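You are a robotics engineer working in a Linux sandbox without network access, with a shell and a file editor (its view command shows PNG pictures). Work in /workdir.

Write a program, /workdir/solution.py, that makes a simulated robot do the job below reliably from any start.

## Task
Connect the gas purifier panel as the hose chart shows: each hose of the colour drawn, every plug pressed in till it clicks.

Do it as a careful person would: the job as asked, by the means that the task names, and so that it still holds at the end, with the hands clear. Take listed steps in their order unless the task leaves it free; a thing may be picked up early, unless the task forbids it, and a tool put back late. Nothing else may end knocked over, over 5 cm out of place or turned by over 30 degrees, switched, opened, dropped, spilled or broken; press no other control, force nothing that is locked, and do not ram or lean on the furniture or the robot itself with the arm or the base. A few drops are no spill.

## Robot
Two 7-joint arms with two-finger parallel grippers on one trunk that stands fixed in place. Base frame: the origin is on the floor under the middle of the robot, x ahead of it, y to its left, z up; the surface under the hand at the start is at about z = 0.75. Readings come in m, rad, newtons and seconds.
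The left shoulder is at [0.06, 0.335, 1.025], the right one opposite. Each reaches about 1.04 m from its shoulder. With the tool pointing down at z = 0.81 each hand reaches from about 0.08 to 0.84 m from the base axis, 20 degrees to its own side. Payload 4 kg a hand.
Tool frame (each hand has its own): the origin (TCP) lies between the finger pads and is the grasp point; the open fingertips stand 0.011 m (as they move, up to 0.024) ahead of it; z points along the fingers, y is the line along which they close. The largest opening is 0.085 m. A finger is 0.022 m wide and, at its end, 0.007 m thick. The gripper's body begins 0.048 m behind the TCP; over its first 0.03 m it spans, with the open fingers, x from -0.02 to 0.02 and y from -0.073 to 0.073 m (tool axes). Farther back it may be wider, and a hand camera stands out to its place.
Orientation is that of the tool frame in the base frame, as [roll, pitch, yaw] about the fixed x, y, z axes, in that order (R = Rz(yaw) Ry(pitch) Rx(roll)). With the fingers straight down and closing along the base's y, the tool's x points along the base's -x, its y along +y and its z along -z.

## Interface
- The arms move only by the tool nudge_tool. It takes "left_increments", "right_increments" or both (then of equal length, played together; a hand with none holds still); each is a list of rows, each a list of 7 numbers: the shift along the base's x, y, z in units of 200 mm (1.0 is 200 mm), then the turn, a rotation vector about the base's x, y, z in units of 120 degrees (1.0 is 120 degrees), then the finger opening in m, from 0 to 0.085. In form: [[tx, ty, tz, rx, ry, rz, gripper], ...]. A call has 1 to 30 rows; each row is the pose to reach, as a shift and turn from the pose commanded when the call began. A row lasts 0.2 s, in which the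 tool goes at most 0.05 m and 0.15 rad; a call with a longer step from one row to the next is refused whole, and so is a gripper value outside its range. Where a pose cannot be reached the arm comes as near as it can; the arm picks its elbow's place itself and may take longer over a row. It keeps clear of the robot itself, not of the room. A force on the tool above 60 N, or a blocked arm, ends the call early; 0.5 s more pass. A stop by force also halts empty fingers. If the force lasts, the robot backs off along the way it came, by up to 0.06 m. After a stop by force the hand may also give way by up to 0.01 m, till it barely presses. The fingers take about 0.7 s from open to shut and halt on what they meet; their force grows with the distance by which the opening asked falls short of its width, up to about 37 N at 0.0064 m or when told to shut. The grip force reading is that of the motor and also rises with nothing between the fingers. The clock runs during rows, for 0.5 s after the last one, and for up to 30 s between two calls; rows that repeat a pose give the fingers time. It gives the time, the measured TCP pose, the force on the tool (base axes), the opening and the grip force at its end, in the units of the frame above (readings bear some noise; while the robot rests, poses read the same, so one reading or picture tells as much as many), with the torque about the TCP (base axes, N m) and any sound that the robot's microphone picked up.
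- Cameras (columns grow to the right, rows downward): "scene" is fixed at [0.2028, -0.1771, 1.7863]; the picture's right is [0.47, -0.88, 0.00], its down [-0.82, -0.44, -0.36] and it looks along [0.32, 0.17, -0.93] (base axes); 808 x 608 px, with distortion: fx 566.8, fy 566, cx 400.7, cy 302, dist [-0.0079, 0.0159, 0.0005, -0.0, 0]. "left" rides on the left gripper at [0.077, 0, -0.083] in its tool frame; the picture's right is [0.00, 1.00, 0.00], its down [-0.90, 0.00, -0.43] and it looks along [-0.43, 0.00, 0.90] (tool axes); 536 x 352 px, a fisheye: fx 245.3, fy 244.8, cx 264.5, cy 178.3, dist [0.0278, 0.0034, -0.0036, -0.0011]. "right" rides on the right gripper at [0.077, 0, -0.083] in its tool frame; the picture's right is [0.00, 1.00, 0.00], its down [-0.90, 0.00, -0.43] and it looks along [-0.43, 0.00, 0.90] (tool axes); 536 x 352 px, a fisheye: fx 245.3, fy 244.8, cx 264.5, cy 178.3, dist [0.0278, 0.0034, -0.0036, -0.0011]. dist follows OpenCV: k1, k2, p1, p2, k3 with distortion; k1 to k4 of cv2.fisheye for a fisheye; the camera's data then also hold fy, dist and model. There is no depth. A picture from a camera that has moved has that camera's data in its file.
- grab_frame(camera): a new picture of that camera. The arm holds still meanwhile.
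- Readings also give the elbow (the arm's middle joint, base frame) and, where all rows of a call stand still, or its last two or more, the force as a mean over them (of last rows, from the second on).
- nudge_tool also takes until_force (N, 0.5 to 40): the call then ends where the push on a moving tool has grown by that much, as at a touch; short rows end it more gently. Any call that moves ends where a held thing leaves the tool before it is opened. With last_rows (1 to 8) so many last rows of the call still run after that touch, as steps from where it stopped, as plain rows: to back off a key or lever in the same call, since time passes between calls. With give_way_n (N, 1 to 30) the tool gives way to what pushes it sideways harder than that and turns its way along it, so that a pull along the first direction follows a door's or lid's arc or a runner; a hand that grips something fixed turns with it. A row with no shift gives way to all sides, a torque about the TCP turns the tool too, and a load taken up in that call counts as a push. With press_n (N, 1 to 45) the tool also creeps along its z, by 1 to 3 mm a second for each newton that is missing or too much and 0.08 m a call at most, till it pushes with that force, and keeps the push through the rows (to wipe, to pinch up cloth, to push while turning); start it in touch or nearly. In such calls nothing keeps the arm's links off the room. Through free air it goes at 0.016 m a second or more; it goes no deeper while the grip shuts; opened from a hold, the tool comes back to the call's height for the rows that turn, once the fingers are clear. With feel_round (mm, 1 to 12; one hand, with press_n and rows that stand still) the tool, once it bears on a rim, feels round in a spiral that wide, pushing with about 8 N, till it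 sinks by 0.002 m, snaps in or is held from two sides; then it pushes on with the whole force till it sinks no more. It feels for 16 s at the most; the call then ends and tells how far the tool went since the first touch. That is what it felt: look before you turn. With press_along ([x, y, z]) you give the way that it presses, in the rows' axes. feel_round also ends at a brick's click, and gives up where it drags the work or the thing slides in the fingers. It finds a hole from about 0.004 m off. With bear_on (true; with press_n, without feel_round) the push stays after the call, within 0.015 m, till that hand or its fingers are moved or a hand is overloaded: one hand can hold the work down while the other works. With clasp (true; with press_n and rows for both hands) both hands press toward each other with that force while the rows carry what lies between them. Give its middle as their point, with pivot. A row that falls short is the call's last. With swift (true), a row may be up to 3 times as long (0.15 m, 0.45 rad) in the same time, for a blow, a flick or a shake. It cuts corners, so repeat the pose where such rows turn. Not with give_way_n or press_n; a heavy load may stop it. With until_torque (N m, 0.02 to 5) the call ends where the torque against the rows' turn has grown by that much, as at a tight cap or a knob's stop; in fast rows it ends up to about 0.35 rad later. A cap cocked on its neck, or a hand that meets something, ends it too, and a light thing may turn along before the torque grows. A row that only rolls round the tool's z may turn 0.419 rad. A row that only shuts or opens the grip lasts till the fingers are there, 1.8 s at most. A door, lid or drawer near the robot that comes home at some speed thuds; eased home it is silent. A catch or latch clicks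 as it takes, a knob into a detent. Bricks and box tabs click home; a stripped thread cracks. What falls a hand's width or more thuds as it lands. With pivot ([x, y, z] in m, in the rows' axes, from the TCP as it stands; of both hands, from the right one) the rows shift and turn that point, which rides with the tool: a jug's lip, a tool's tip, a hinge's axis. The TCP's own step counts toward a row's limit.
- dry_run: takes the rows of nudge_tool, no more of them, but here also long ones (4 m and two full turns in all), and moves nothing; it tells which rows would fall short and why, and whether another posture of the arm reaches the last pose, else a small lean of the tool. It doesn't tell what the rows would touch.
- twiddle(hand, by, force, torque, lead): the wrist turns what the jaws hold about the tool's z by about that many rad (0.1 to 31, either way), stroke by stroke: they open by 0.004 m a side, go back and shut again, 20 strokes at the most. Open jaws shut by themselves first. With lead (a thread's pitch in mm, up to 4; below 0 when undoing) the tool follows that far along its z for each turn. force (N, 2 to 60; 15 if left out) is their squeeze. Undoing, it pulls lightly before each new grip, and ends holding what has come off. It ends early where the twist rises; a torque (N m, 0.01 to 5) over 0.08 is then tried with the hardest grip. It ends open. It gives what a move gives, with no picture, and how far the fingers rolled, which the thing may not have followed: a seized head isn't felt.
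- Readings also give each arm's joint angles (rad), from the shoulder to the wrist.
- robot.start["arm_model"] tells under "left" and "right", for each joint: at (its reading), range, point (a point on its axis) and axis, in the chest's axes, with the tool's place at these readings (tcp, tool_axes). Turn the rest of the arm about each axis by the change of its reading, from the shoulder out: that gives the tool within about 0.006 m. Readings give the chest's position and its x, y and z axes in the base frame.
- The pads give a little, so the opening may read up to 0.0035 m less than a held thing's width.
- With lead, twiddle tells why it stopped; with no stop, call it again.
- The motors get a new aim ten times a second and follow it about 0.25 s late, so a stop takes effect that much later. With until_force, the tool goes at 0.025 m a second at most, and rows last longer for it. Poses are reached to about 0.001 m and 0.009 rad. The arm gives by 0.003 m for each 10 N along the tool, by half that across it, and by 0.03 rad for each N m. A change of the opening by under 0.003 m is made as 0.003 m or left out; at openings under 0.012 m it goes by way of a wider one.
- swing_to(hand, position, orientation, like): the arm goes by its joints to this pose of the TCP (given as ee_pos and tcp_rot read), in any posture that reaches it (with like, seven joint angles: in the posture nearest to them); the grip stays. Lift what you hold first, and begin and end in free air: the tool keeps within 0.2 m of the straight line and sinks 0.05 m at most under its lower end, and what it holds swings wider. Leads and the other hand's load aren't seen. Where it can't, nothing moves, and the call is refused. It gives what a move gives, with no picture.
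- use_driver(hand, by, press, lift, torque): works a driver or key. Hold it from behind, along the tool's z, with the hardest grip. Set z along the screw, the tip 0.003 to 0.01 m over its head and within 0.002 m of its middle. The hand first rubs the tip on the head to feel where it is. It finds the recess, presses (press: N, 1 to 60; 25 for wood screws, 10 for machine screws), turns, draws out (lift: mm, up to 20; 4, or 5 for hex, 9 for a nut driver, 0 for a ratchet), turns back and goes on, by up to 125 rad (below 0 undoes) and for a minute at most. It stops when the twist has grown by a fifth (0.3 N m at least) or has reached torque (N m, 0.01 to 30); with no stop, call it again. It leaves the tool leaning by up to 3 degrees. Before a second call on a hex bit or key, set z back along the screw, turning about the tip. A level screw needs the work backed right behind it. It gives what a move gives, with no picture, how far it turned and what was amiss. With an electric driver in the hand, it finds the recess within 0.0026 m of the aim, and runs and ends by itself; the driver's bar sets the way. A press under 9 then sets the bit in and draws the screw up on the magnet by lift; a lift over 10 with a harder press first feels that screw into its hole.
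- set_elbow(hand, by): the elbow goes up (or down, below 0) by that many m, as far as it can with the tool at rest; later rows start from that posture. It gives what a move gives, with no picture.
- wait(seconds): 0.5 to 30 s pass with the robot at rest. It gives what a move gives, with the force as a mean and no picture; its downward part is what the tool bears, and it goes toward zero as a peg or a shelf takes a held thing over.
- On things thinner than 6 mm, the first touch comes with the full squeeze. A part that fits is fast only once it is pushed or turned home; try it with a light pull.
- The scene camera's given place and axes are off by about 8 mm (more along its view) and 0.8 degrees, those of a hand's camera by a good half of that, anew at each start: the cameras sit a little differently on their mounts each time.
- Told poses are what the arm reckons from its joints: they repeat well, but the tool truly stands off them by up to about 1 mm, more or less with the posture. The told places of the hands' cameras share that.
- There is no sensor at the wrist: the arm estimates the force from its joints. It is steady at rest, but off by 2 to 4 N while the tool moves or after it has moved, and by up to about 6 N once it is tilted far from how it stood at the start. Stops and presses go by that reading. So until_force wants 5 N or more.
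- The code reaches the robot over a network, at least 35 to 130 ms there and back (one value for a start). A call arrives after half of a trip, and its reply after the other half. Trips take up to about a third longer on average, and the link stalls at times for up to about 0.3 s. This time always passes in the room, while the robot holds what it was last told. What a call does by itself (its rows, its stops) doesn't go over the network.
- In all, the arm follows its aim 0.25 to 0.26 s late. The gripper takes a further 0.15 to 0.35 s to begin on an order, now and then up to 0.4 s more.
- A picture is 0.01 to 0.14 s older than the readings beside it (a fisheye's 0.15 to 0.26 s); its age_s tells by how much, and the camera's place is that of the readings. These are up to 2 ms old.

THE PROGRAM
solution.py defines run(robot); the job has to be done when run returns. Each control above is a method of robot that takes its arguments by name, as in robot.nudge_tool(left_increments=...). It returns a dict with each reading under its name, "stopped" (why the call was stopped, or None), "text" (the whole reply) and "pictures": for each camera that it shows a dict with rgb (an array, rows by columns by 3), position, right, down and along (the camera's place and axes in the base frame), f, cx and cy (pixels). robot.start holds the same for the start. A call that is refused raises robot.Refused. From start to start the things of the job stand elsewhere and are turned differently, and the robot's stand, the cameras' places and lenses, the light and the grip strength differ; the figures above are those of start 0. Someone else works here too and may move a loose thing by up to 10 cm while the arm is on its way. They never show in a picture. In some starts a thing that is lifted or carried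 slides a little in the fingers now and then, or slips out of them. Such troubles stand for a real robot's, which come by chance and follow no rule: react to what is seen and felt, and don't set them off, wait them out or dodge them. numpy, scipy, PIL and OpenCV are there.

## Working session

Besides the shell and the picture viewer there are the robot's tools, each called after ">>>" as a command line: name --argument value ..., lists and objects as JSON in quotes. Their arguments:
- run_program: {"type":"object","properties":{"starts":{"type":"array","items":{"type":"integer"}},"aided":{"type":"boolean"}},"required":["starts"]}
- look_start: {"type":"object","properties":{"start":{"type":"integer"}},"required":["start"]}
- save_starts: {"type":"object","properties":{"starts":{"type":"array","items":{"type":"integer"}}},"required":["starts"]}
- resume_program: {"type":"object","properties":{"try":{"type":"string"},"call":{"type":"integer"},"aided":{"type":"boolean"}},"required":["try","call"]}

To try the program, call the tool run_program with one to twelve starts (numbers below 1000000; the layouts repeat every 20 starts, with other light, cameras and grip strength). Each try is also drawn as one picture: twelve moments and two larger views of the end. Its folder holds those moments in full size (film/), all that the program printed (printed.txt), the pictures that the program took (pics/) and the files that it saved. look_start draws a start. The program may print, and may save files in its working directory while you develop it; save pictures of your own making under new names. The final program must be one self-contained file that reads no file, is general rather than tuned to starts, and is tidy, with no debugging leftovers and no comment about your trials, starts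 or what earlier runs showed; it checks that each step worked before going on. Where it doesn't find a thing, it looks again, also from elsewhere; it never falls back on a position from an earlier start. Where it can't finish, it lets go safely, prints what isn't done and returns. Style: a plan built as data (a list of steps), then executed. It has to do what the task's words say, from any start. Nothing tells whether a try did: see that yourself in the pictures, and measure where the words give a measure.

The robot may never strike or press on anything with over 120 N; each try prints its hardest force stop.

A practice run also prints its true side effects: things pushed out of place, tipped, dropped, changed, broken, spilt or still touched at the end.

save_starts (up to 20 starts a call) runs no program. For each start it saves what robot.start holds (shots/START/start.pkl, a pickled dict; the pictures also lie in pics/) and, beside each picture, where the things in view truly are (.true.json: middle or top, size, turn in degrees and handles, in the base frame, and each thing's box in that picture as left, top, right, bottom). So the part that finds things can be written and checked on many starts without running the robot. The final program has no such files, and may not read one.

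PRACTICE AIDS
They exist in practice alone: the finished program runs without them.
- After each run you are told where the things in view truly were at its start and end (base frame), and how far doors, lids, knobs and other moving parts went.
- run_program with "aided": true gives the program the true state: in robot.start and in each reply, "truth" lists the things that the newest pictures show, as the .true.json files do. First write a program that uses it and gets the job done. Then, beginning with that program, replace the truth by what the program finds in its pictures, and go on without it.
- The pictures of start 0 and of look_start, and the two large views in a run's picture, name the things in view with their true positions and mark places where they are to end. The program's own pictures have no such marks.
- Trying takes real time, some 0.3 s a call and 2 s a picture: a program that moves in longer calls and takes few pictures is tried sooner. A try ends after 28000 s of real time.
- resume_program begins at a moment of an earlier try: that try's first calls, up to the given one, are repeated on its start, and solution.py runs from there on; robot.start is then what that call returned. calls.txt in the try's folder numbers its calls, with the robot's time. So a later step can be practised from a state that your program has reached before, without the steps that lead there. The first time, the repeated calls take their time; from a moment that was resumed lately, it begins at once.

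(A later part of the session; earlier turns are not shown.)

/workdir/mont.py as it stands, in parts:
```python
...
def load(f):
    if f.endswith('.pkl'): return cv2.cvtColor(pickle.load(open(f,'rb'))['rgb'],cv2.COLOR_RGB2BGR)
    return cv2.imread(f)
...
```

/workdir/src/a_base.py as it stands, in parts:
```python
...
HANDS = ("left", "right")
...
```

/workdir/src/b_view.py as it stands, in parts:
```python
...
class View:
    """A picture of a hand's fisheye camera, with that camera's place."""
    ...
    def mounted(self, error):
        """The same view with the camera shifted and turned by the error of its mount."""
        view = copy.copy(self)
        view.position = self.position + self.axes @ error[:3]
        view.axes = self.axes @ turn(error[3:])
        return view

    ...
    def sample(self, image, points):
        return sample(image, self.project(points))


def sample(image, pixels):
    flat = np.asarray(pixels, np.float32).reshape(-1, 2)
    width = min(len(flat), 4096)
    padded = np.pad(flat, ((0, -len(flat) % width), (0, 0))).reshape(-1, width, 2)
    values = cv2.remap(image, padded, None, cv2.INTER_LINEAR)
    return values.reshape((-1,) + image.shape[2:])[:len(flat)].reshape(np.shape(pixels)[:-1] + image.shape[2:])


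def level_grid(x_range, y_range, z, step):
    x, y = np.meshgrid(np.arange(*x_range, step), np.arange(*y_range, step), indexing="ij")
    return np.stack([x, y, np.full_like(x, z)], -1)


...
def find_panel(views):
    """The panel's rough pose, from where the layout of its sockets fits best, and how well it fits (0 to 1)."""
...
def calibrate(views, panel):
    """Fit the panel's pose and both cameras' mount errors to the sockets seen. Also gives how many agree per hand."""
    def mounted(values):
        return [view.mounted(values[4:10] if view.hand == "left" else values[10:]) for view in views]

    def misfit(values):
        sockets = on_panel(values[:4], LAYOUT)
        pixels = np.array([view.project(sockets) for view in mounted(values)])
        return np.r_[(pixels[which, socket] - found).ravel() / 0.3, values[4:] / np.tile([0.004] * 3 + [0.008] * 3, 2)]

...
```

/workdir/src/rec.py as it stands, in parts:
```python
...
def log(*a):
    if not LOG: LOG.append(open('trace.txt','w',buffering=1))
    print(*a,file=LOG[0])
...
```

>>> run_program --starts '[0,2,3,4,5,9,10,11,12,13,14,15]'

```text
start 0: the program ran to its end; ended at 33 s after 14 calls; force stops 0; side effects: none; picture: runs/017_start0/film.png
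truly, at the start (base frame, m): brown gas hose middle [0.609, 0.26, 0.753]; brown hose plug middle [0.526, 0.28, 0.757], turned -90.0 degrees; brown hose plug middle [0.526, 0.24, 0.757], turned -90.0 degrees; brown gas hose middle [0.501, -0.184, 0.753]; brown hose plug middle [0.416, -0.17, 0.757], turned -86.0 degrees; brown hose plug middle [0.419, -0.21, 0.757], turned -87.0 degrees; brown gas hose middle [0.839, -0.278, 0.753]; brown hose plug middle [0.754, -0.275, 0.757], turned -78.0 degrees; brown hose plug middle [0.762, -0.314, 0.757], turned -79.0 degrees; red gas hose middle [0.7, 0.315, 0.753]; red hose plug middle [0.623, 0.347, 0.757], turned -102.0 degrees; red hose plug middle [0.614, 0.308, 0.757], turned -103.0 degrees; red gas hose middle [0.844, -0.198, 0.753]; red hose plug middle [0.762, -0.167, 0.757], turned -89.0 degrees; red hose plug middle [0.763, -0.207, 0.757], turned -89.0 degrees; blue gas hose middle [0.818, 0.298, 0.753]
truly, at the end (base frame, m): brown gas hose middle [0.609, 0.26, 0.753]; brown hose plug middle [0.526, 0.28, 0.757], turned -90.0 degrees; brown hose plug middle [0.526, 0.24, 0.757], turned -90.0 degrees; brown gas hose middle [0.501, -0.184, 0.753]; brown hose plug middle [0.416, -0.17, 0.757], turned -86.0 degrees; brown hose plug middle [0.419, -0.21, 0.757], turned -87.0 degrees; brown gas hose middle [0.839, -0.278, 0.753]; brown hose plug middle [0.754, -0.275, 0.757], turned -78.0 degrees; brown hose plug middle [0.762, -0.314, 0.757], turned -79.0 degrees; red gas hose middle [0.7, 0.315, 0.753]; red hose plug middle [0.623, 0.347, 0.757], turned -102.0 degrees; red hose plug middle [0.614, 0.308, 0.757], turned -103.0 degrees; red gas hose middle [0.844, -0.198, 0.753]; red hose plug middle [0.762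, -0.167, 0.757], turned -89.0 degrees; red hose plug middle [0.763, -0.207, 0.757], turned -89.0 degrees; blue gas hose middle [0.818, 0.298, 0.753]

start 2: the program ran to its end; ended at 34 s after 14 calls; force stops 0; side effects: none; picture: runs/017_start2/film.png
truly, at the start (base frame, m): brown gas hose middle [0.423, 0.17, 0.753]; brown hose plug middle [0.347, 0.208, 0.758], turned -102.0 degrees; brown hose plug middle [0.338, 0.169, 0.758], turned -104.0 degrees; brown gas hose middle [0.443, -0.239, 0.753]; brown hose plug middle [0.363, -0.208, 0.757], turned -98.0 degrees; brown hose plug middle [0.358, -0.248, 0.757], turned -98.0 degrees; brown gas hose middle [0.807, -0.288, 0.753]; brown hose plug middle [0.729, -0.254, 0.757], turned -100.0 degrees; brown hose plug middle [0.722, -0.293, 0.757], turned -101.0 degrees; red gas hose middle [0.471, 0.329, 0.753]; red hose plug middle [0.391, 0.3, 0.757], turned -56.0 degrees; red hose plug middle [0.413, 0.266, 0.757], turned -56.0 degrees; red gas hose middle [0.75, -0.225, 0.753]; red hose plug middle [0.67, -0.204, 0.757], turned -98.0 degrees; red hose plug middle [0.664, -0.244, 0.757], turned -99.0 degrees; blue gas hose middle [0.827, 0.273, 0.787]
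truly, at the end (base frame, m): brown gas hose middle [0.423, 0.17, 0.753]; brown hose plug middle [0.347, 0.208, 0.758], turned -102.0 degrees; brown hose plug middle [0.338, 0.169, 0.758], turned -104.0 degrees; brown gas hose middle [0.443, -0.239, 0.753]; brown hose plug middle [0.363, -0.208, 0.757], turned -98.0 degrees; brown hose plug middle [0.358, -0.248, 0.757], turned -98.0 degrees; brown gas hose middle [0.807, -0.288, 0.753]; brown hose plug middle [0.729, -0.254, 0.757], turned -100.0 degrees; brown hose plug middle [0.722, -0.293, 0.757], turned -101.0 degrees; red gas hose middle [0.471, 0.329, 0.753]; red hose plug middle [0.391, 0.3, 0.757], turned -56.0 degrees; red hose plug middle [0.413, 0.266, 0.757], turned -56.0 degrees; red gas hose middle [0.75, -0.225, 0.753]; red hose plug middle [0.67, -0.204, 0.757], turned -98.0 degrees; red hose plug middle [0.664, -0.244, 0.757], turned -99.0 degrees; blue gas hose middle [0.827, 0.273, 0.787]

start 3: the program ran to its end; ended at 36 s after 14 calls; force stops 0; side effects: none; picture: runs/017_start3/film.png
truly, at the start (base frame, m): brown gas hose middle [0.526, 0.02, 0.753]; brown hose plug middle [0.466, 0.081, 0.758], turned -122.0 degrees; brown hose plug middle [0.445, 0.047, 0.757], turned -122.0 degrees; brown gas hose middle [0.543, -0.323, 0.753]; brown hose plug middle [0.464, -0.356, 0.757], turned -54.0 degrees; brown hose plug middle [0.488, -0.389, 0.757], turned -54.0 degrees; brown gas hose middle [0.791, -0.39, 0.753]; brown hose plug middle [0.707, -0.376, 0.758], turned -86.0 degrees; brown hose plug middle [0.709, -0.416, 0.757], turned -87.0 degrees; red gas hose middle [0.627, 0.192, 0.753]; red hose plug middle [0.558, 0.244, 0.757], turned -113.0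 degrees; red hose plug middle [0.543, 0.207, 0.757], turned -114.0 degrees; red gas hose middle [0.815, -0.301, 0.753]; red hose plug middle [0.73, -0.291, 0.757], turned -81.0 degrees; red hose plug middle [0.736, -0.331, 0.757], turned -82.0 degrees; blue gas hose middle [0.789, 0.175, 0.753]
truly, at the end (base frame, m): brown gas hose middle [0.526, 0.02, 0.753]; brown hose plug middle [0.466, 0.081, 0.758], turned -122.0 degrees; brown hose plug middle [0.445, 0.047, 0.757], turned -122.0 degrees; brown gas hose middle [0.543, -0.323, 0.753]; brown hose plug middle [0.464, -0.356, 0.757], turned -54.0 degrees; brown hose plug middle [0.488, -0.389, 0.757], turned -54.0 degrees; brown gas hose middle [0.791, -0.39, 0.753]; brown hose plug middle [0.707, -0.376, 0.758], turned -86.0 degrees; brown hose plug middle [0.709, -0.416, 0.757], turned -87.0 degrees; red gas hose middle [0.627, 0.192, 0.753]; red hose plug middle [0.558, 0.244, 0.757], turned -113.0 degrees; red hose plug middle [0.543, 0.207, 0.757], turned -114.0 degrees; red gas hose middle [0.815, -0.301, 0.753]; red hose plug middle [0.73, -0.291, 0.757], turned -81.0 degrees; red hose plug middle [0.736, -0.331, 0.757], turned -82.0 degrees; blue gas hose middle [0.789, 0.175, 0.753]

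start 4: the program ran to its end; ended at 32 s after 14 calls; force stops 0; side effects: none; picture: runs/017_start4/film.png
truly, at the start (base frame, m): brown gas hose middle [0.505, 0.245, 0.753]; brown hose plug middle [0.426, 0.278, 0.757], turned -99.0 degrees; brown hose plug middle [0.419, 0.238, 0.757], turned -100.0 degrees; brown gas hose middle [0.641, -0.284, 0.753]; brown hose plug middle [0.566, -0.265, 0.757], turned -91.0 degrees; brown hose plug middle [0.564, -0.305, 0.757], turned -92.0 degrees; brown gas hose middle [0.776, -0.3, 0.753]; brown hose plug middle [0.693, -0.28, 0.757], turned -90.0 degrees; brown hose plug middle [0.693, -0.32, 0.757], turned -90.0 degrees; red gas hose middle [0.473, 0.33, 0.753]; red hose plug middle [0.392, 0.358, 0.757], turned -96.0 degrees; red hose plug middle [0.388, 0.319, 0.757], turned -96.0 degrees; red gas hose middle [0.744, -0.203, 0.753]; red hose plug middle [0.667, -0.165, 0.757], turned -103.0 degrees; red hose plug middle [0.659, -0.204, 0.757], turned -103.0 degrees; blue gas hose middle [0.792, 0.307, 0.753]
truly, at the end (base frame, m): brown gas hose middle [0.505, 0.245, 0.753]; brown hose plug middle [0.426, 0.278, 0.757], turned -99.0 degrees; brown hose plug middle [0.419, 0.238, 0.757], turned -100.0 degrees; brown gas hose middle [0.641, -0.284, 0.753]; brown hose plug middle [0.566, -0.265, 0.757], turned -91.0 degrees; brown hose plug middle [0.564, -0.305, 0.757], turned -92.0 degrees; brown gas hose middle [0.776, -0.3, 0.753]; brown hose plug middle [0.693, -0.28, 0.757], turned -90.0 degrees; brown hose plug middle [0.693, -0.32, 0.757], turned -90.0 degrees; red gas hose middle [0.473, 0.33, 0.753]; red hose plug middle [0.392, 0.358, 0.757], turned -96.0 degrees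; red hose plug middle [0.388, 0.319, 0.757], turned -96.0 degrees; red gas hose middle [0.744, -0.203, 0.753]; red hose plug middle [0.667, -0.165, 0.757], turned -103.0 degrees; red hose plug middle [0.659, -0.204, 0.757], turned -103.0 degrees; blue gas hose middle [0.792, 0.307, 0.753]

start 5: the program ran to its end; ended at 33 s after 14 calls; force stops 0; side effects: none; picture: runs/017_start5/film.png
truly, at the start (base frame, m): brown gas hose middle [0.464, 0.126, 0.753]; brown hose plug middle [0.386, 0.162, 0.757], turned -101.0 degrees; brown hose plug middle [0.378, 0.123, 0.757], turned -102.0 degrees; brown gas hose middle [0.64, -0.291, 0.753]; brown hose plug middle [0.563, -0.253, 0.757], turned -102.0 degrees; brown hose plug middle [0.554, -0.293, 0.757], turned -103.0 degrees; brown gas hose middle [0.789, -0.285, 0.753]; brown hose plug middle [0.705, -0.267, 0.757], turned -89.0 degrees; brown hose plug middle [0.706, -0.307, 0.757], turned -89.0 degrees; red gas hose middle [0.656, 0.286, 0.753]; red hose plug middle [0.598, 0.349, 0.757], turned -124.0 degrees; red hose plug middle [0.576, 0.315, 0.757], turned -124.0 degrees; red gas hose middle [0.768, -0.206, 0.753]; red hose plug middle [0.685, -0.188, 0.757], turned -88.0 degrees; red hose plug middle [0.686, -0.228, 0.757], turned -88.0 degrees; blue gas hose middle [0.771, 0.286, 0.753]
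truly, at the end (base frame, m): brown gas hose middle [0.464, 0.126, 0.753]; brown hose plug middle [0.386, 0.162, 0.757], turned -101.0 degrees; brown hose plug middle [0.378, 0.123, 0.757], turned -102.0 degrees; brown gas hose middle [0.64, -0.291, 0.753]; brown hose plug middle [0.563, -0.253, 0.757], turned -102.0 degrees; brown hose plug middle [0.554, -0.293, 0.757], turned -103.0 degrees; brown gas hose middle [0.789, -0.285, 0.753]; brown hose plug middle [0.705, -0.267, 0.757], turned -89.0 degrees; brown hose plug middle [0.706, -0.307, 0.757], turned -89.0 degrees; red gas hose middle [0.656, 0.286, 0.753]; red hose plug middle [0.598, 0.349, 0.757], turned -124.0 degrees; red hose plug middle [0.576, 0.315, 0.757], turned -124.0 degrees; red gas hose middle [0.768, -0.206, 0.753]; red hose plug middle [0.685, -0.188, 0.757], turned -88.0 degrees; red hose plug middle [0.686, -0.228, 0.757], turned -88.0 degrees; blue gas hose middle [0.771, 0.286, 0.753]

start 9: the program ran to its end; ended at 34 s after 14 calls; force stops 0; side effects: none; picture: runs/017_start9/film.png
truly, at the start (base frame, m): brown gas hose middle [0.549, 0.317, 0.753]; brown hose plug middle [0.477, 0.345, 0.757], turned -112.0 degrees; brown hose plug middle [0.462, 0.308, 0.757], turned -112.0 degrees; brown gas hose middle [0.494, -0.117, 0.753]; brown hose plug middle [0.426, -0.065, 0.757], turned -114.0 degrees; brown hose plug middle [0.41, -0.101, 0.757], turned -114.0 degrees; brown gas hose middle [0.796, -0.218, 0.753]; brown hose plug middle [0.72, -0.179, 0.757], turned -104.0 degrees; brown hose plug middle [0.71, -0.218, 0.757], turned -104.0 degrees; red gas hose middle [0.587, 0.426, 0.753]; red hose plug middle [0.503, 0.438, 0.757], turned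 -84.0 degrees; red hose plug middle [0.507, 0.398, 0.757], turned -85.0 degrees; red gas hose middle [0.808, -0.119, 0.753]; red hose plug middle [0.728, -0.089, 0.757], turned -97.0 degrees; red hose plug middle [0.723, -0.129, 0.757], turned -97.0 degrees; blue gas hose middle [0.827, 0.39, 0.753]
truly, at the end (base frame, m): brown gas hose middle [0.549, 0.317, 0.753]; brown hose plug middle [0.477, 0.345, 0.757], turned -112.0 degrees; brown hose plug middle [0.462, 0.308, 0.757], turned -112.0 degrees; brown gas hose middle [0.494, -0.117, 0.753]; brown gas hose middle [0.796, -0.218, 0.753]; brown hose plug middle [0.72, -0.179, 0.757], turned -104.0 degrees; brown hose plug middle [0.71, -0.218, 0.757], turned -104.0 degrees; red gas hose middle [0.587, 0.426, 0.753]; red hose plug middle [0.503, 0.438, 0.757], turned -84.0 degrees; red hose plug middle [0.507, 0.398, 0.757], turned -85.0 degrees; red gas hose middle [0.808, -0.119, 0.753]; red hose plug middle [0.728, -0.089, 0.757], turned -97.0 degrees; red hose plug middle [0.723, -0.129, 0.757], turned -97.0 degrees; blue gas hose middle [0.827, 0.39, 0.753]; blue hose plug middle [0.749, 0.402, 0.757], turned -93.0 degrees; blue hose plug middle [0.747, 0.362, 0.757], turned -93.0 degrees

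start 10: the program ran to its end; ended at 33 s after 14 calls; force stops 0; side effects: none; picture: runs/017_start10/film.png
truly, at the start (base frame, m): brown gas hose middle [0.66, 0.265, 0.753]; brown hose plug middle [0.577, 0.29, 0.757], turned -85.0 degrees; brown hose plug middle [0.58, 0.25, 0.757], turned -86.0 degrees; brown gas hose middle [0.477, -0.243, 0.754]; brown hose plug middle [0.39, -0.225, 0.757], turned -72.0 degrees; brown hose plug middle [0.403, -0.263, 0.757], turned -72.0 degrees; brown gas hose middle [0.772, -0.303, 0.753]; brown hose plug middle [0.69, -0.277, 0.757], turned -94.0 degrees; brown hose plug middle [0.687, -0.316, 0.757], turned -95.0 degrees; red gas hose middle [0.461, 0.319, 0.753]; red hose plug middle [0.385, 0.358, 0.757], turned -104.0 degrees; red hose plug middle [0.376, 0.319, 0.757], turned -104.0 degrees; red gas hose middle [0.745, -0.221, 0.753]; red hose plug middle [0.663, -0.198, 0.757], turned -92.0 degrees; red hose plug middle [0.661, -0.238, 0.757], turned -92.0 degrees; blue gas hose middle [0.771, 0.308, 0.753]
truly, at the end (base frame, m): brown gas hose middle [0.66, 0.265, 0.753]; brown hose plug middle [0.577, 0.29, 0.757], turned -85.0 degrees; brown hose plug middle [0.58, 0.25, 0.757], turned -86.0 degrees; brown gas hose middle [0.477, -0.243, 0.754]; brown hose plug middle [0.39, -0.225, 0.757], turned -72.0 degrees; brown hose plug middle [0.403, -0.263, 0.757], turned -72.0 degrees; brown gas hose middle [0.772, -0.303, 0.753]; brown hose plug middle [0.69, -0.277, 0.757], turned -94.0 degrees; brown hose plug middle [0.687, -0.316, 0.757], turned -95.0 degrees; red gas hose middle [0.461, 0.319, 0.753]; red hose plug middle [0.385, 0.358, 0.757], turned -104.0 degrees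; red hose plug middle [0.376, 0.319, 0.757], turned -104.0 degrees; red gas hose middle [0.745, -0.221, 0.753]; red hose plug middle [0.663, -0.198, 0.757], turned -92.0 degrees; red hose plug middle [0.661, -0.238, 0.757], turned -92.0 degrees; blue gas hose middle [0.771, 0.308, 0.753]

start 11: the program ran to its end; ended at 33 s after 14 calls; force stops 0; side effects: none; picture: runs/017_start11/film.png
truly, at the start (base frame, m): brown gas hose middle [0.488, 0.136, 0.753]; brown hose plug middle [0.403, 0.127, 0.757], turned -70.0 degrees; brown hose plug middle [0.416, 0.089, 0.757], turned -71.0 degrees; brown gas hose middle [0.542, -0.381, 0.753]; brown hose plug middle [0.462, -0.349, 0.757], turned -98.0 degrees; brown hose plug middle [0.457, -0.389, 0.757], turned -99.0 degrees; brown gas hose middle [0.878, -0.399, 0.753]; brown hose plug middle [0.802, -0.359, 0.757], turned -104.0 degrees; brown hose plug middle [0.792, -0.398, 0.757], turned -104.0 degrees; red gas hose middle [0.558, 0.266, 0.753]; red hose plug middle [0.471, 0.277, 0.757], turned -77.0 degrees; red hose plug middle [0.48, 0.238, 0.757], turned -78.0 degrees; red gas hose middle [0.784, -0.329, 0.753]; red hose plug middle [0.701, -0.328, 0.757], turned -83.0 degrees; red hose plug middle [0.706, -0.368, 0.757], turned -84.0 degrees; blue gas hose middle [0.86, 0.198, 0.753]
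truly, at the end (base frame, m): brown gas hose middle [0.488, 0.136, 0.753]; brown hose plug middle [0.403, 0.127, 0.757], turned -70.0 degrees; brown hose plug middle [0.416, 0.089, 0.757], turned -71.0 degrees; brown gas hose middle [0.542, -0.381, 0.753]; brown hose plug middle [0.462, -0.349, 0.757], turned -98.0 degrees; brown hose plug middle [0.457, -0.389, 0.757], turned -99.0 degrees; brown gas hose middle [0.878, -0.399, 0.753]; brown hose plug middle [0.802, -0.359, 0.757], turned -104.0 degrees; brown hose plug middle [0.792, -0.398, 0.757], turned -104.0 degrees; red gas hose middle [0.558, 0.266, 0.753]; red hose plug middle [0.48, 0.238, 0.757], turned -78.0 degrees; red gas hose middle [0.784, -0.329, 0.753]; red hose plug middle [0.701, -0.328, 0.757], turned -83.0 degrees; red hose plug middle [0.706, -0.368, 0.757], turned -84.0 degrees; blue gas hose middle [0.86, 0.198, 0.753]; blue hose plug middle [0.796, 0.216, 0.757], turned -90.0 degrees

start 12: the program ran to its end; ended at 36 s after 14 calls; force stops 0; side effects: none; picture: runs/017_start12/film.png
truly, at the start (base frame, m): brown gas hose middle [0.494, 0.186, 0.753]; brown hose plug middle [0.429, 0.242, 0.757], turned -118.0 degrees; brown hose plug middle [0.411, 0.207, 0.758], turned -118.0 degrees; brown gas hose middle [0.457, -0.243, 0.753]; brown hose plug middle [0.372, -0.245, 0.757], turned -75.0 degrees; brown hose plug middle [0.382, -0.284, 0.757], turned -75.0 degrees; brown gas hose middle [0.842, -0.287, 0.753]; brown hose plug middle [0.764, -0.256, 0.757], turned -98.0 degrees; brown hose plug middle [0.759, -0.295, 0.757], turned -98.0 degrees; red gas hose middle [0.649, 0.315, 0.753]; red hose plug middle [0.583, 0.347, 0.757], turned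 -107.0 degrees; red hose plug middle [0.571, 0.309, 0.757], turned -107.0 degrees; red gas hose middle [0.747, -0.244, 0.753]; red hose plug middle [0.673, -0.202, 0.757], turned -106.0 degrees; red hose plug middle [0.662, -0.241, 0.757], turned -106.0 degrees; blue gas hose middle [0.777, 0.301, 0.753]
truly, at the end (base frame, m): brown gas hose middle [0.494, 0.186, 0.753]; brown hose plug middle [0.429, 0.242, 0.757], turned -118.0 degrees; brown hose plug middle [0.411, 0.207, 0.758], turned -118.0 degrees; brown gas hose middle [0.457, -0.243, 0.753]; brown hose plug middle [0.372, -0.245, 0.757], turned -75.0 degrees; brown hose plug middle [0.382, -0.284, 0.757], turned -75.0 degrees; brown gas hose middle [0.842, -0.287, 0.753]; brown hose plug middle [0.764, -0.256, 0.757], turned -98.0 degrees; brown hose plug middle [0.759, -0.295, 0.757], turned -98.0 degrees; red gas hose middle [0.649, 0.315, 0.753]; red hose plug middle [0.583, 0.347, 0.757], turned -107.0 degrees; red hose plug middle [0.571, 0.309, 0.757], turned -107.0 degrees; red gas hose middle [0.747, -0.244, 0.753]; red hose plug middle [0.673, -0.202, 0.757], turned -106.0 degrees; red hose plug middle [0.662, -0.241, 0.757], turned -106.0 degrees; blue gas hose middle [0.777, 0.301, 0.753]

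start 13: the program ran to its end; ended at 34 s after 14 calls; force stops 0; side effects: none; picture: runs/017_start13/film.png
truly, at the start (base frame, m): brown gas hose middle [0.526, 0.18, 0.753]; brown hose plug middle [0.455, 0.223, 0.757], turned -112.0 degrees; brown hose plug middle [0.44, 0.186, 0.757], turned -112.0 degrees; brown gas hose middle [0.503, -0.222, 0.753]; brown hose plug middle [0.416, -0.22, 0.757], turned -68.0 degrees; brown hose plug middle [0.431, -0.257, 0.757], turned -68.0 degrees; brown gas hose middle [0.877, -0.304, 0.753]; brown hose plug middle [0.791, -0.308, 0.757], turned -74.0 degrees; brown hose plug middle [0.802, -0.347, 0.757], turned -74.0 degrees; red gas hose middle [0.608, 0.267, 0.753]; red hose plug middle [0.529, 0.297, 0.757], turned -97.0 degrees; red hose plug middle [0.523, 0.258, 0.757], turned -98.0 degrees; red gas hose middle [0.794, -0.256, 0.753]; red hose plug middle [0.707, -0.248, 0.757], turned -76.0 degrees; red hose plug middle [0.717, -0.286, 0.757], turned -76.0 degrees; blue gas hose middle [0.774, 0.288, 0.753]
truly, at the end (base frame, m): brown gas hose middle [0.526, 0.18, 0.753]; brown hose plug middle [0.455, 0.223, 0.757], turned -112.0 degrees; brown hose plug middle [0.44, 0.186, 0.757], turned -112.0 degrees; brown gas hose middle [0.503, -0.222, 0.753]; brown hose plug middle [0.416, -0.22, 0.757], turned -68.0 degrees; brown hose plug middle [0.431, -0.257, 0.757], turned -68.0 degrees; brown gas hose middle [0.877, -0.304, 0.753]; brown hose plug middle [0.791, -0.308, 0.757], turned -74.0 degrees; brown hose plug middle [0.802, -0.347, 0.757], turned -74.0 degrees; red gas hose middle [0.608, 0.267, 0.753]; red hose plug middle [0.529, 0.297, 0.757], turned -97.0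 degrees; red hose plug middle [0.523, 0.258, 0.757], turned -98.0 degrees; red gas hose middle [0.794, -0.256, 0.753]; red hose plug middle [0.707, -0.248, 0.757], turned -76.0 degrees; red hose plug middle [0.717, -0.286, 0.757], turned -76.0 degrees; blue gas hose middle [0.774, 0.288, 0.753]

start 14: the program ran to its end; ended at 36 s after 14 calls; force stops 0; side effects: none; picture: runs/017_start14/film.png
truly, at the start (base frame, m): brown gas hose middle [0.608, 0.283, 0.753]; brown hose plug middle [0.524, 0.27, 0.757], turned -68.0 degrees; brown hose plug middle [0.539, 0.233, 0.757], turned -68.0 degrees; brown gas hose middle [0.59, -0.312, 0.753]; brown hose plug middle [0.509, -0.283, 0.757], turned -96.0 degrees; brown hose plug middle [0.505, -0.323, 0.757], turned -96.0 degrees; brown gas hose middle [0.82, -0.314, 0.753]; brown hose plug middle [0.742, -0.278, 0.757], turned -101.0 degrees; brown hose plug middle [0.734, -0.318, 0.757], turned -101.0 degrees; red gas hose middle [0.447, 0.355, 0.753]; red hose plug middle [0.362, 0.335, 0.757], turned -58.0 degrees; red hose plug middle [0.383, 0.301, 0.757], turned -58.0 degrees; red gas hose middle [0.776, -0.188, 0.753]; red hose plug middle [0.708, -0.133, 0.757], turned -96.0 degrees; red hose plug middle [0.703, -0.172, 0.757], turned -97.0 degrees; blue gas hose middle [0.786, 0.293, 0.753]
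truly, at the end (base frame, m): brown gas hose middle [0.608, 0.283, 0.753]; brown hose plug middle [0.524, 0.27, 0.757], turned -68.0 degrees; brown hose plug middle [0.539, 0.233, 0.757], turned -68.0 degrees; brown gas hose middle [0.59, -0.312, 0.753]; brown hose plug middle [0.509, -0.283, 0.757], turned -96.0 degrees; brown hose plug middle [0.505, -0.323, 0.757], turned -96.0 degrees; brown gas hose middle [0.82, -0.314, 0.753]; brown hose plug middle [0.742, -0.278, 0.757], turned -101.0 degrees; brown hose plug middle [0.734, -0.318, 0.757], turned -101.0 degrees; red gas hose middle [0.447, 0.355, 0.753]; red hose plug middle [0.362, 0.335, 0.757], turned -58.0 degrees; red hose plug middle [0.383, 0.301, 0.757], turned -58.0 degrees; red gas hose middle [0.776, -0.188, 0.753]; red hose plug middle [0.708, -0.133, 0.757], turned -96.0 degrees; red hose plug middle [0.703, -0.172, 0.757], turned -97.0 degrees; blue gas hose middle [0.786, 0.293, 0.753]

start 15: the program ran to its end; ended at 34 s after 14 calls; force stops 0; side effects: none; picture: runs/017_start15/film.png
truly, at the start (base frame, m): brown gas hose middle [0.62, 0.264, 0.753]; brown hose plug middle [0.551, 0.28, 0.757], turned -76.0 degrees; brown hose plug middle [0.561, 0.241, 0.757], turned -76.0 degrees; brown gas hose middle [0.457, -0.227, 0.753]; brown hose plug middle [0.375, -0.202, 0.757], turned -94.0 degrees; brown hose plug middle [0.372, -0.242, 0.757], turned -94.0 degrees; brown gas hose middle [0.773, -0.279, 0.753]; brown hose plug middle [0.688, -0.273, 0.757], turned -80.0 degrees; brown hose plug middle [0.695, -0.313, 0.757], turned -80.0 degrees; red gas hose middle [0.452, 0.281, 0.753]; red hose plug middle [0.386, 0.335, 0.757], turned -116.0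 degrees; red hose plug middle [0.369, 0.299, 0.757], turned -116.0 degrees; red gas hose middle [0.74, -0.216, 0.753]; red hose plug middle [0.658, -0.19, 0.757], turned -93.0 degrees; red hose plug middle [0.656, -0.238, 0.757], turned -89.0 degrees; blue gas hose middle [0.739, 0.278, 0.753]
truly, at the end (base frame, m): brown gas hose middle [0.62, 0.264, 0.753]; brown hose plug middle [0.551, 0.28, 0.757], turned -76.0 degrees; brown hose plug middle [0.561, 0.241, 0.757], turned -76.0 degrees; brown gas hose middle [0.457, -0.227, 0.753]; brown hose plug middle [0.375, -0.202, 0.757], turned -94.0 degrees; brown hose plug middle [0.372, -0.242, 0.757], turned -94.0 degrees; brown gas hose middle [0.773, -0.279, 0.753]; brown hose plug middle [0.688, -0.273, 0.757], turned -80.0 degrees; brown hose plug middle [0.695, -0.313, 0.757], turned -80.0 degrees; red gas hose middle [0.452, 0.281, 0.753]; red hose plug middle [0.386, 0.335, 0.757], turned -116.0 degrees; red hose plug middle [0.369, 0.299, 0.757], turned -116.0 degrees; red gas hose middle [0.74, -0.216, 0.753]; red hose plug middle [0.658, -0.19, 0.757], turned -93.0 degrees; red hose plug middle [0.656, -0.238, 0.757], turned -89.0 degrees; blue gas hose middle [0.739, 0.278, 0.753]
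```

```bash
cd /workdir; ls -la --time-style=full-iso runs/017*/log.pkl; tail -qn1 runs/017*/trace.txt | cut -c1-300; grep -h "\[14" runs/017*/trace.txt
```

```text
-rw-r--r-- 1 agent agent 7167109 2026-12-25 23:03:33.763242870 +0000 runs/017_start0/log.pkl
-rw-r--r-- 1 agent agent 7166853 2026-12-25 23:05:39.967248193 +0000 runs/017_start10/log.pkl
-rw-r--r-- 1 agent agent 7167305 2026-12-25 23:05:31.355247830 +0000 runs/017_start11/log.pkl
-rw-r--r-- 1 agent agent 7166815 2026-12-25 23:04:49.883246081 +0000 runs/017_start12/log.pkl
-rw-r--r-- 1 agent agent 7166845 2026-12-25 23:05:33.927247939 +0000 runs/017_start13/log.pkl
-rw-r--r-- 1 agent agent 7166826 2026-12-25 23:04:43.211245800 +0000 runs/017_start14/log.pkl
-rw-r--r-- 1 agent agent 7167078 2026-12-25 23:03:33.895242876 +0000 runs/017_start15/log.pkl
-rw-r--r-- 1 agent agent 7167090 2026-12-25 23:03:36.231242974 +0000 runs/017_start2/log.pkl
-rw-r--r-- 1 agent agent 7167334 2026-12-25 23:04:49.907246082 +0000 runs/017_start3/log.pkl
-rw-r--r-- 1 agent agent 7166819 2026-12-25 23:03:34.515242902 +0000 runs/017_start4/log.pkl
-rw-r--r-- 1 agent agent 7167093 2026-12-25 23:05:36.267248037 +0000 runs/017_start5/log.pkl
-rw-r--r-- 1 agent agent 7167585 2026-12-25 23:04:36.859245532 +0000 runs/017_start9/log.pkl
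       -5.01516958e-03,  1.19493890e-03])}, {'left': 36, 'right': 21}) 0.2857992649078369
       -0.00950708])}, {'left': 25, 'right': 27}) 0.285646915435791
       -0.00800262])}, {'left': 31, 'right': 32}) 0.3094663619995117
        0.0004589 ])}, {'left': 33, 'right': 25}) 0.2925558090209961
       -0.00137989])}, {'left': 22, 'right': 32}) 0.29212450981140137
       -0.00924425])}, {'left': 23, 'right': 31}) 0.28954362869262695
       -0.00807571])}, {'left': 26, 'right': 34}) 0.2720761299133301
       -0.00080427])}, {'left': 27, 'right': 24}) 0.2849540710449219
       -0.00780433])}, {'left': 27, 'right': 23}) 0.3096485137939453
        0.00598093])}, {'left': 22, 'right': 22}) 0.2853727340698242
        0.00598843])}, {'left': 26, 'right': 27}) 0.2796297073364258
       -0.00233342])}, {'left': 27, 'right': 29}) 0.27580976486206055
      [14 grab_frame t= real=70(+2.7) right ]
      [14 grab_frame t= real=55(+1.0) right ]
      [14 grab_frame t= real=58(+1.4) right ]
      [14 grab_frame t= real=65(+2.3) right ]
      [14 grab_frame t= real=58(+1.5) right ]
      [14 grab_frame t= real=63(+1.5) right ]
      [14 grab_frame t= real=71(+2.5) right ]
      [14 grab_frame t= real=68(+2.0) right ]
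      [14 grab_frame t= real=65(+2.2) right ]
      [14 grab_frame t= real=66(+2.0) right ]
      [14 grab_frame t= real=55(+1.8) right ]
      [14 grab_frame t= real=60(+1.3) right ]
```

```bash
cd /workdir; cat > off.py <<'E'
import pickle,glob,sys,os,time,importlib
import numpy as np,cv2
np.set_printoptions(precision=4,suppress=True,linewidth=200)
G={}
for f in sorted(glob.glob('/workdir/src/[a-d]_*.py')): exec(compile(open(f).read(),f,'exec'),G)
globals().update({k:v for k,v in G.items() if not k.startswith('__')})
def loadlog(f):
    if os.path.isdir(f): f+='/log.pkl'
    o=[]
    with open(f,'rb') as h:
        while True:
            try: o.append(pickle.load(h))
            except (EOFError,pickle.UnpicklingError): return o
def save(f,rgb): cv2.imwrite(f,cv2.cvtColor(np.clip(rgb,0,255).astype(np.uint8),cv2.COLOR_RGB2BGR))
def survey(s):
    f=glob.glob(f'/workdir/runs/01[678]_start{s}')[0]; lg=loadlog(f)
    v0=[View(lg[0][2]['pictures'][h],h) for h in HANDS]
    vs=[View(r['pictures'][k['camera']],k['camera']) for n,k,r in lg if n=='grab_frame']
    c=f+'/cal.pkl'
    if not os.path.exists(c): pickle.dump(calibrate(vs,find_panel(v0)[0]),open(c,'wb'))
    panel,mount,_=pickle.load(open(c,'rb'))
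    return [v.mounted(mount[v.hand]) for v in vs],panel
def tile(ims,cols,f='/workdir/v/m.png'):
    ims=list(ims)
    while len(ims)%cols: ims.append(ims[0]*0)
    save(f,np.vstack([np.hstack(ims[i:i+cols]) for i in range(0,len(ims),cols)]))
SS=[0,1,2,3,4,5,7,8,9,10,11,12,13,14,15,16]
E
python3 - <<'E'
s=open('src/b_view.py').read()
s=s.replace("""        return np.r_[(pixels[which, socket] - found).ravel() / 0.3, values[4:] / np.tile([0.004] * 3 + [0.008] * 3, 2)]""","""        return np.r_[(pixels[which, socket] - found).ravel() / 0.3, (values[2] - panel[2]) / 0.0003,
                     values[4:] / np.tile([0.004] * 3 + [0.008] * 3, 2)]""")
open('src/b_view.py','w').write(s)
E
cat > t.py <<'E'
from off import *
ims=[]
for s in SS:
    vs,panel=survey(s); y=panel[1]
    for k,(a,b) in ((2,(0.40,0.08)),(3,(-0.08,-0.40))):
        g=level_grid((0.55,0.93),(y+b,y+a),0.7575,0.001)[::-1,::-1][:380,:320]
        im=vs[k].sample(vs[k].rgb,g); cv2.putText(im,str(s),(5,20),0,0.7,(255,255,0),2); ims.append(im)
tile(ims,6)
E
python3 t.py
```

```text
(no output)
```

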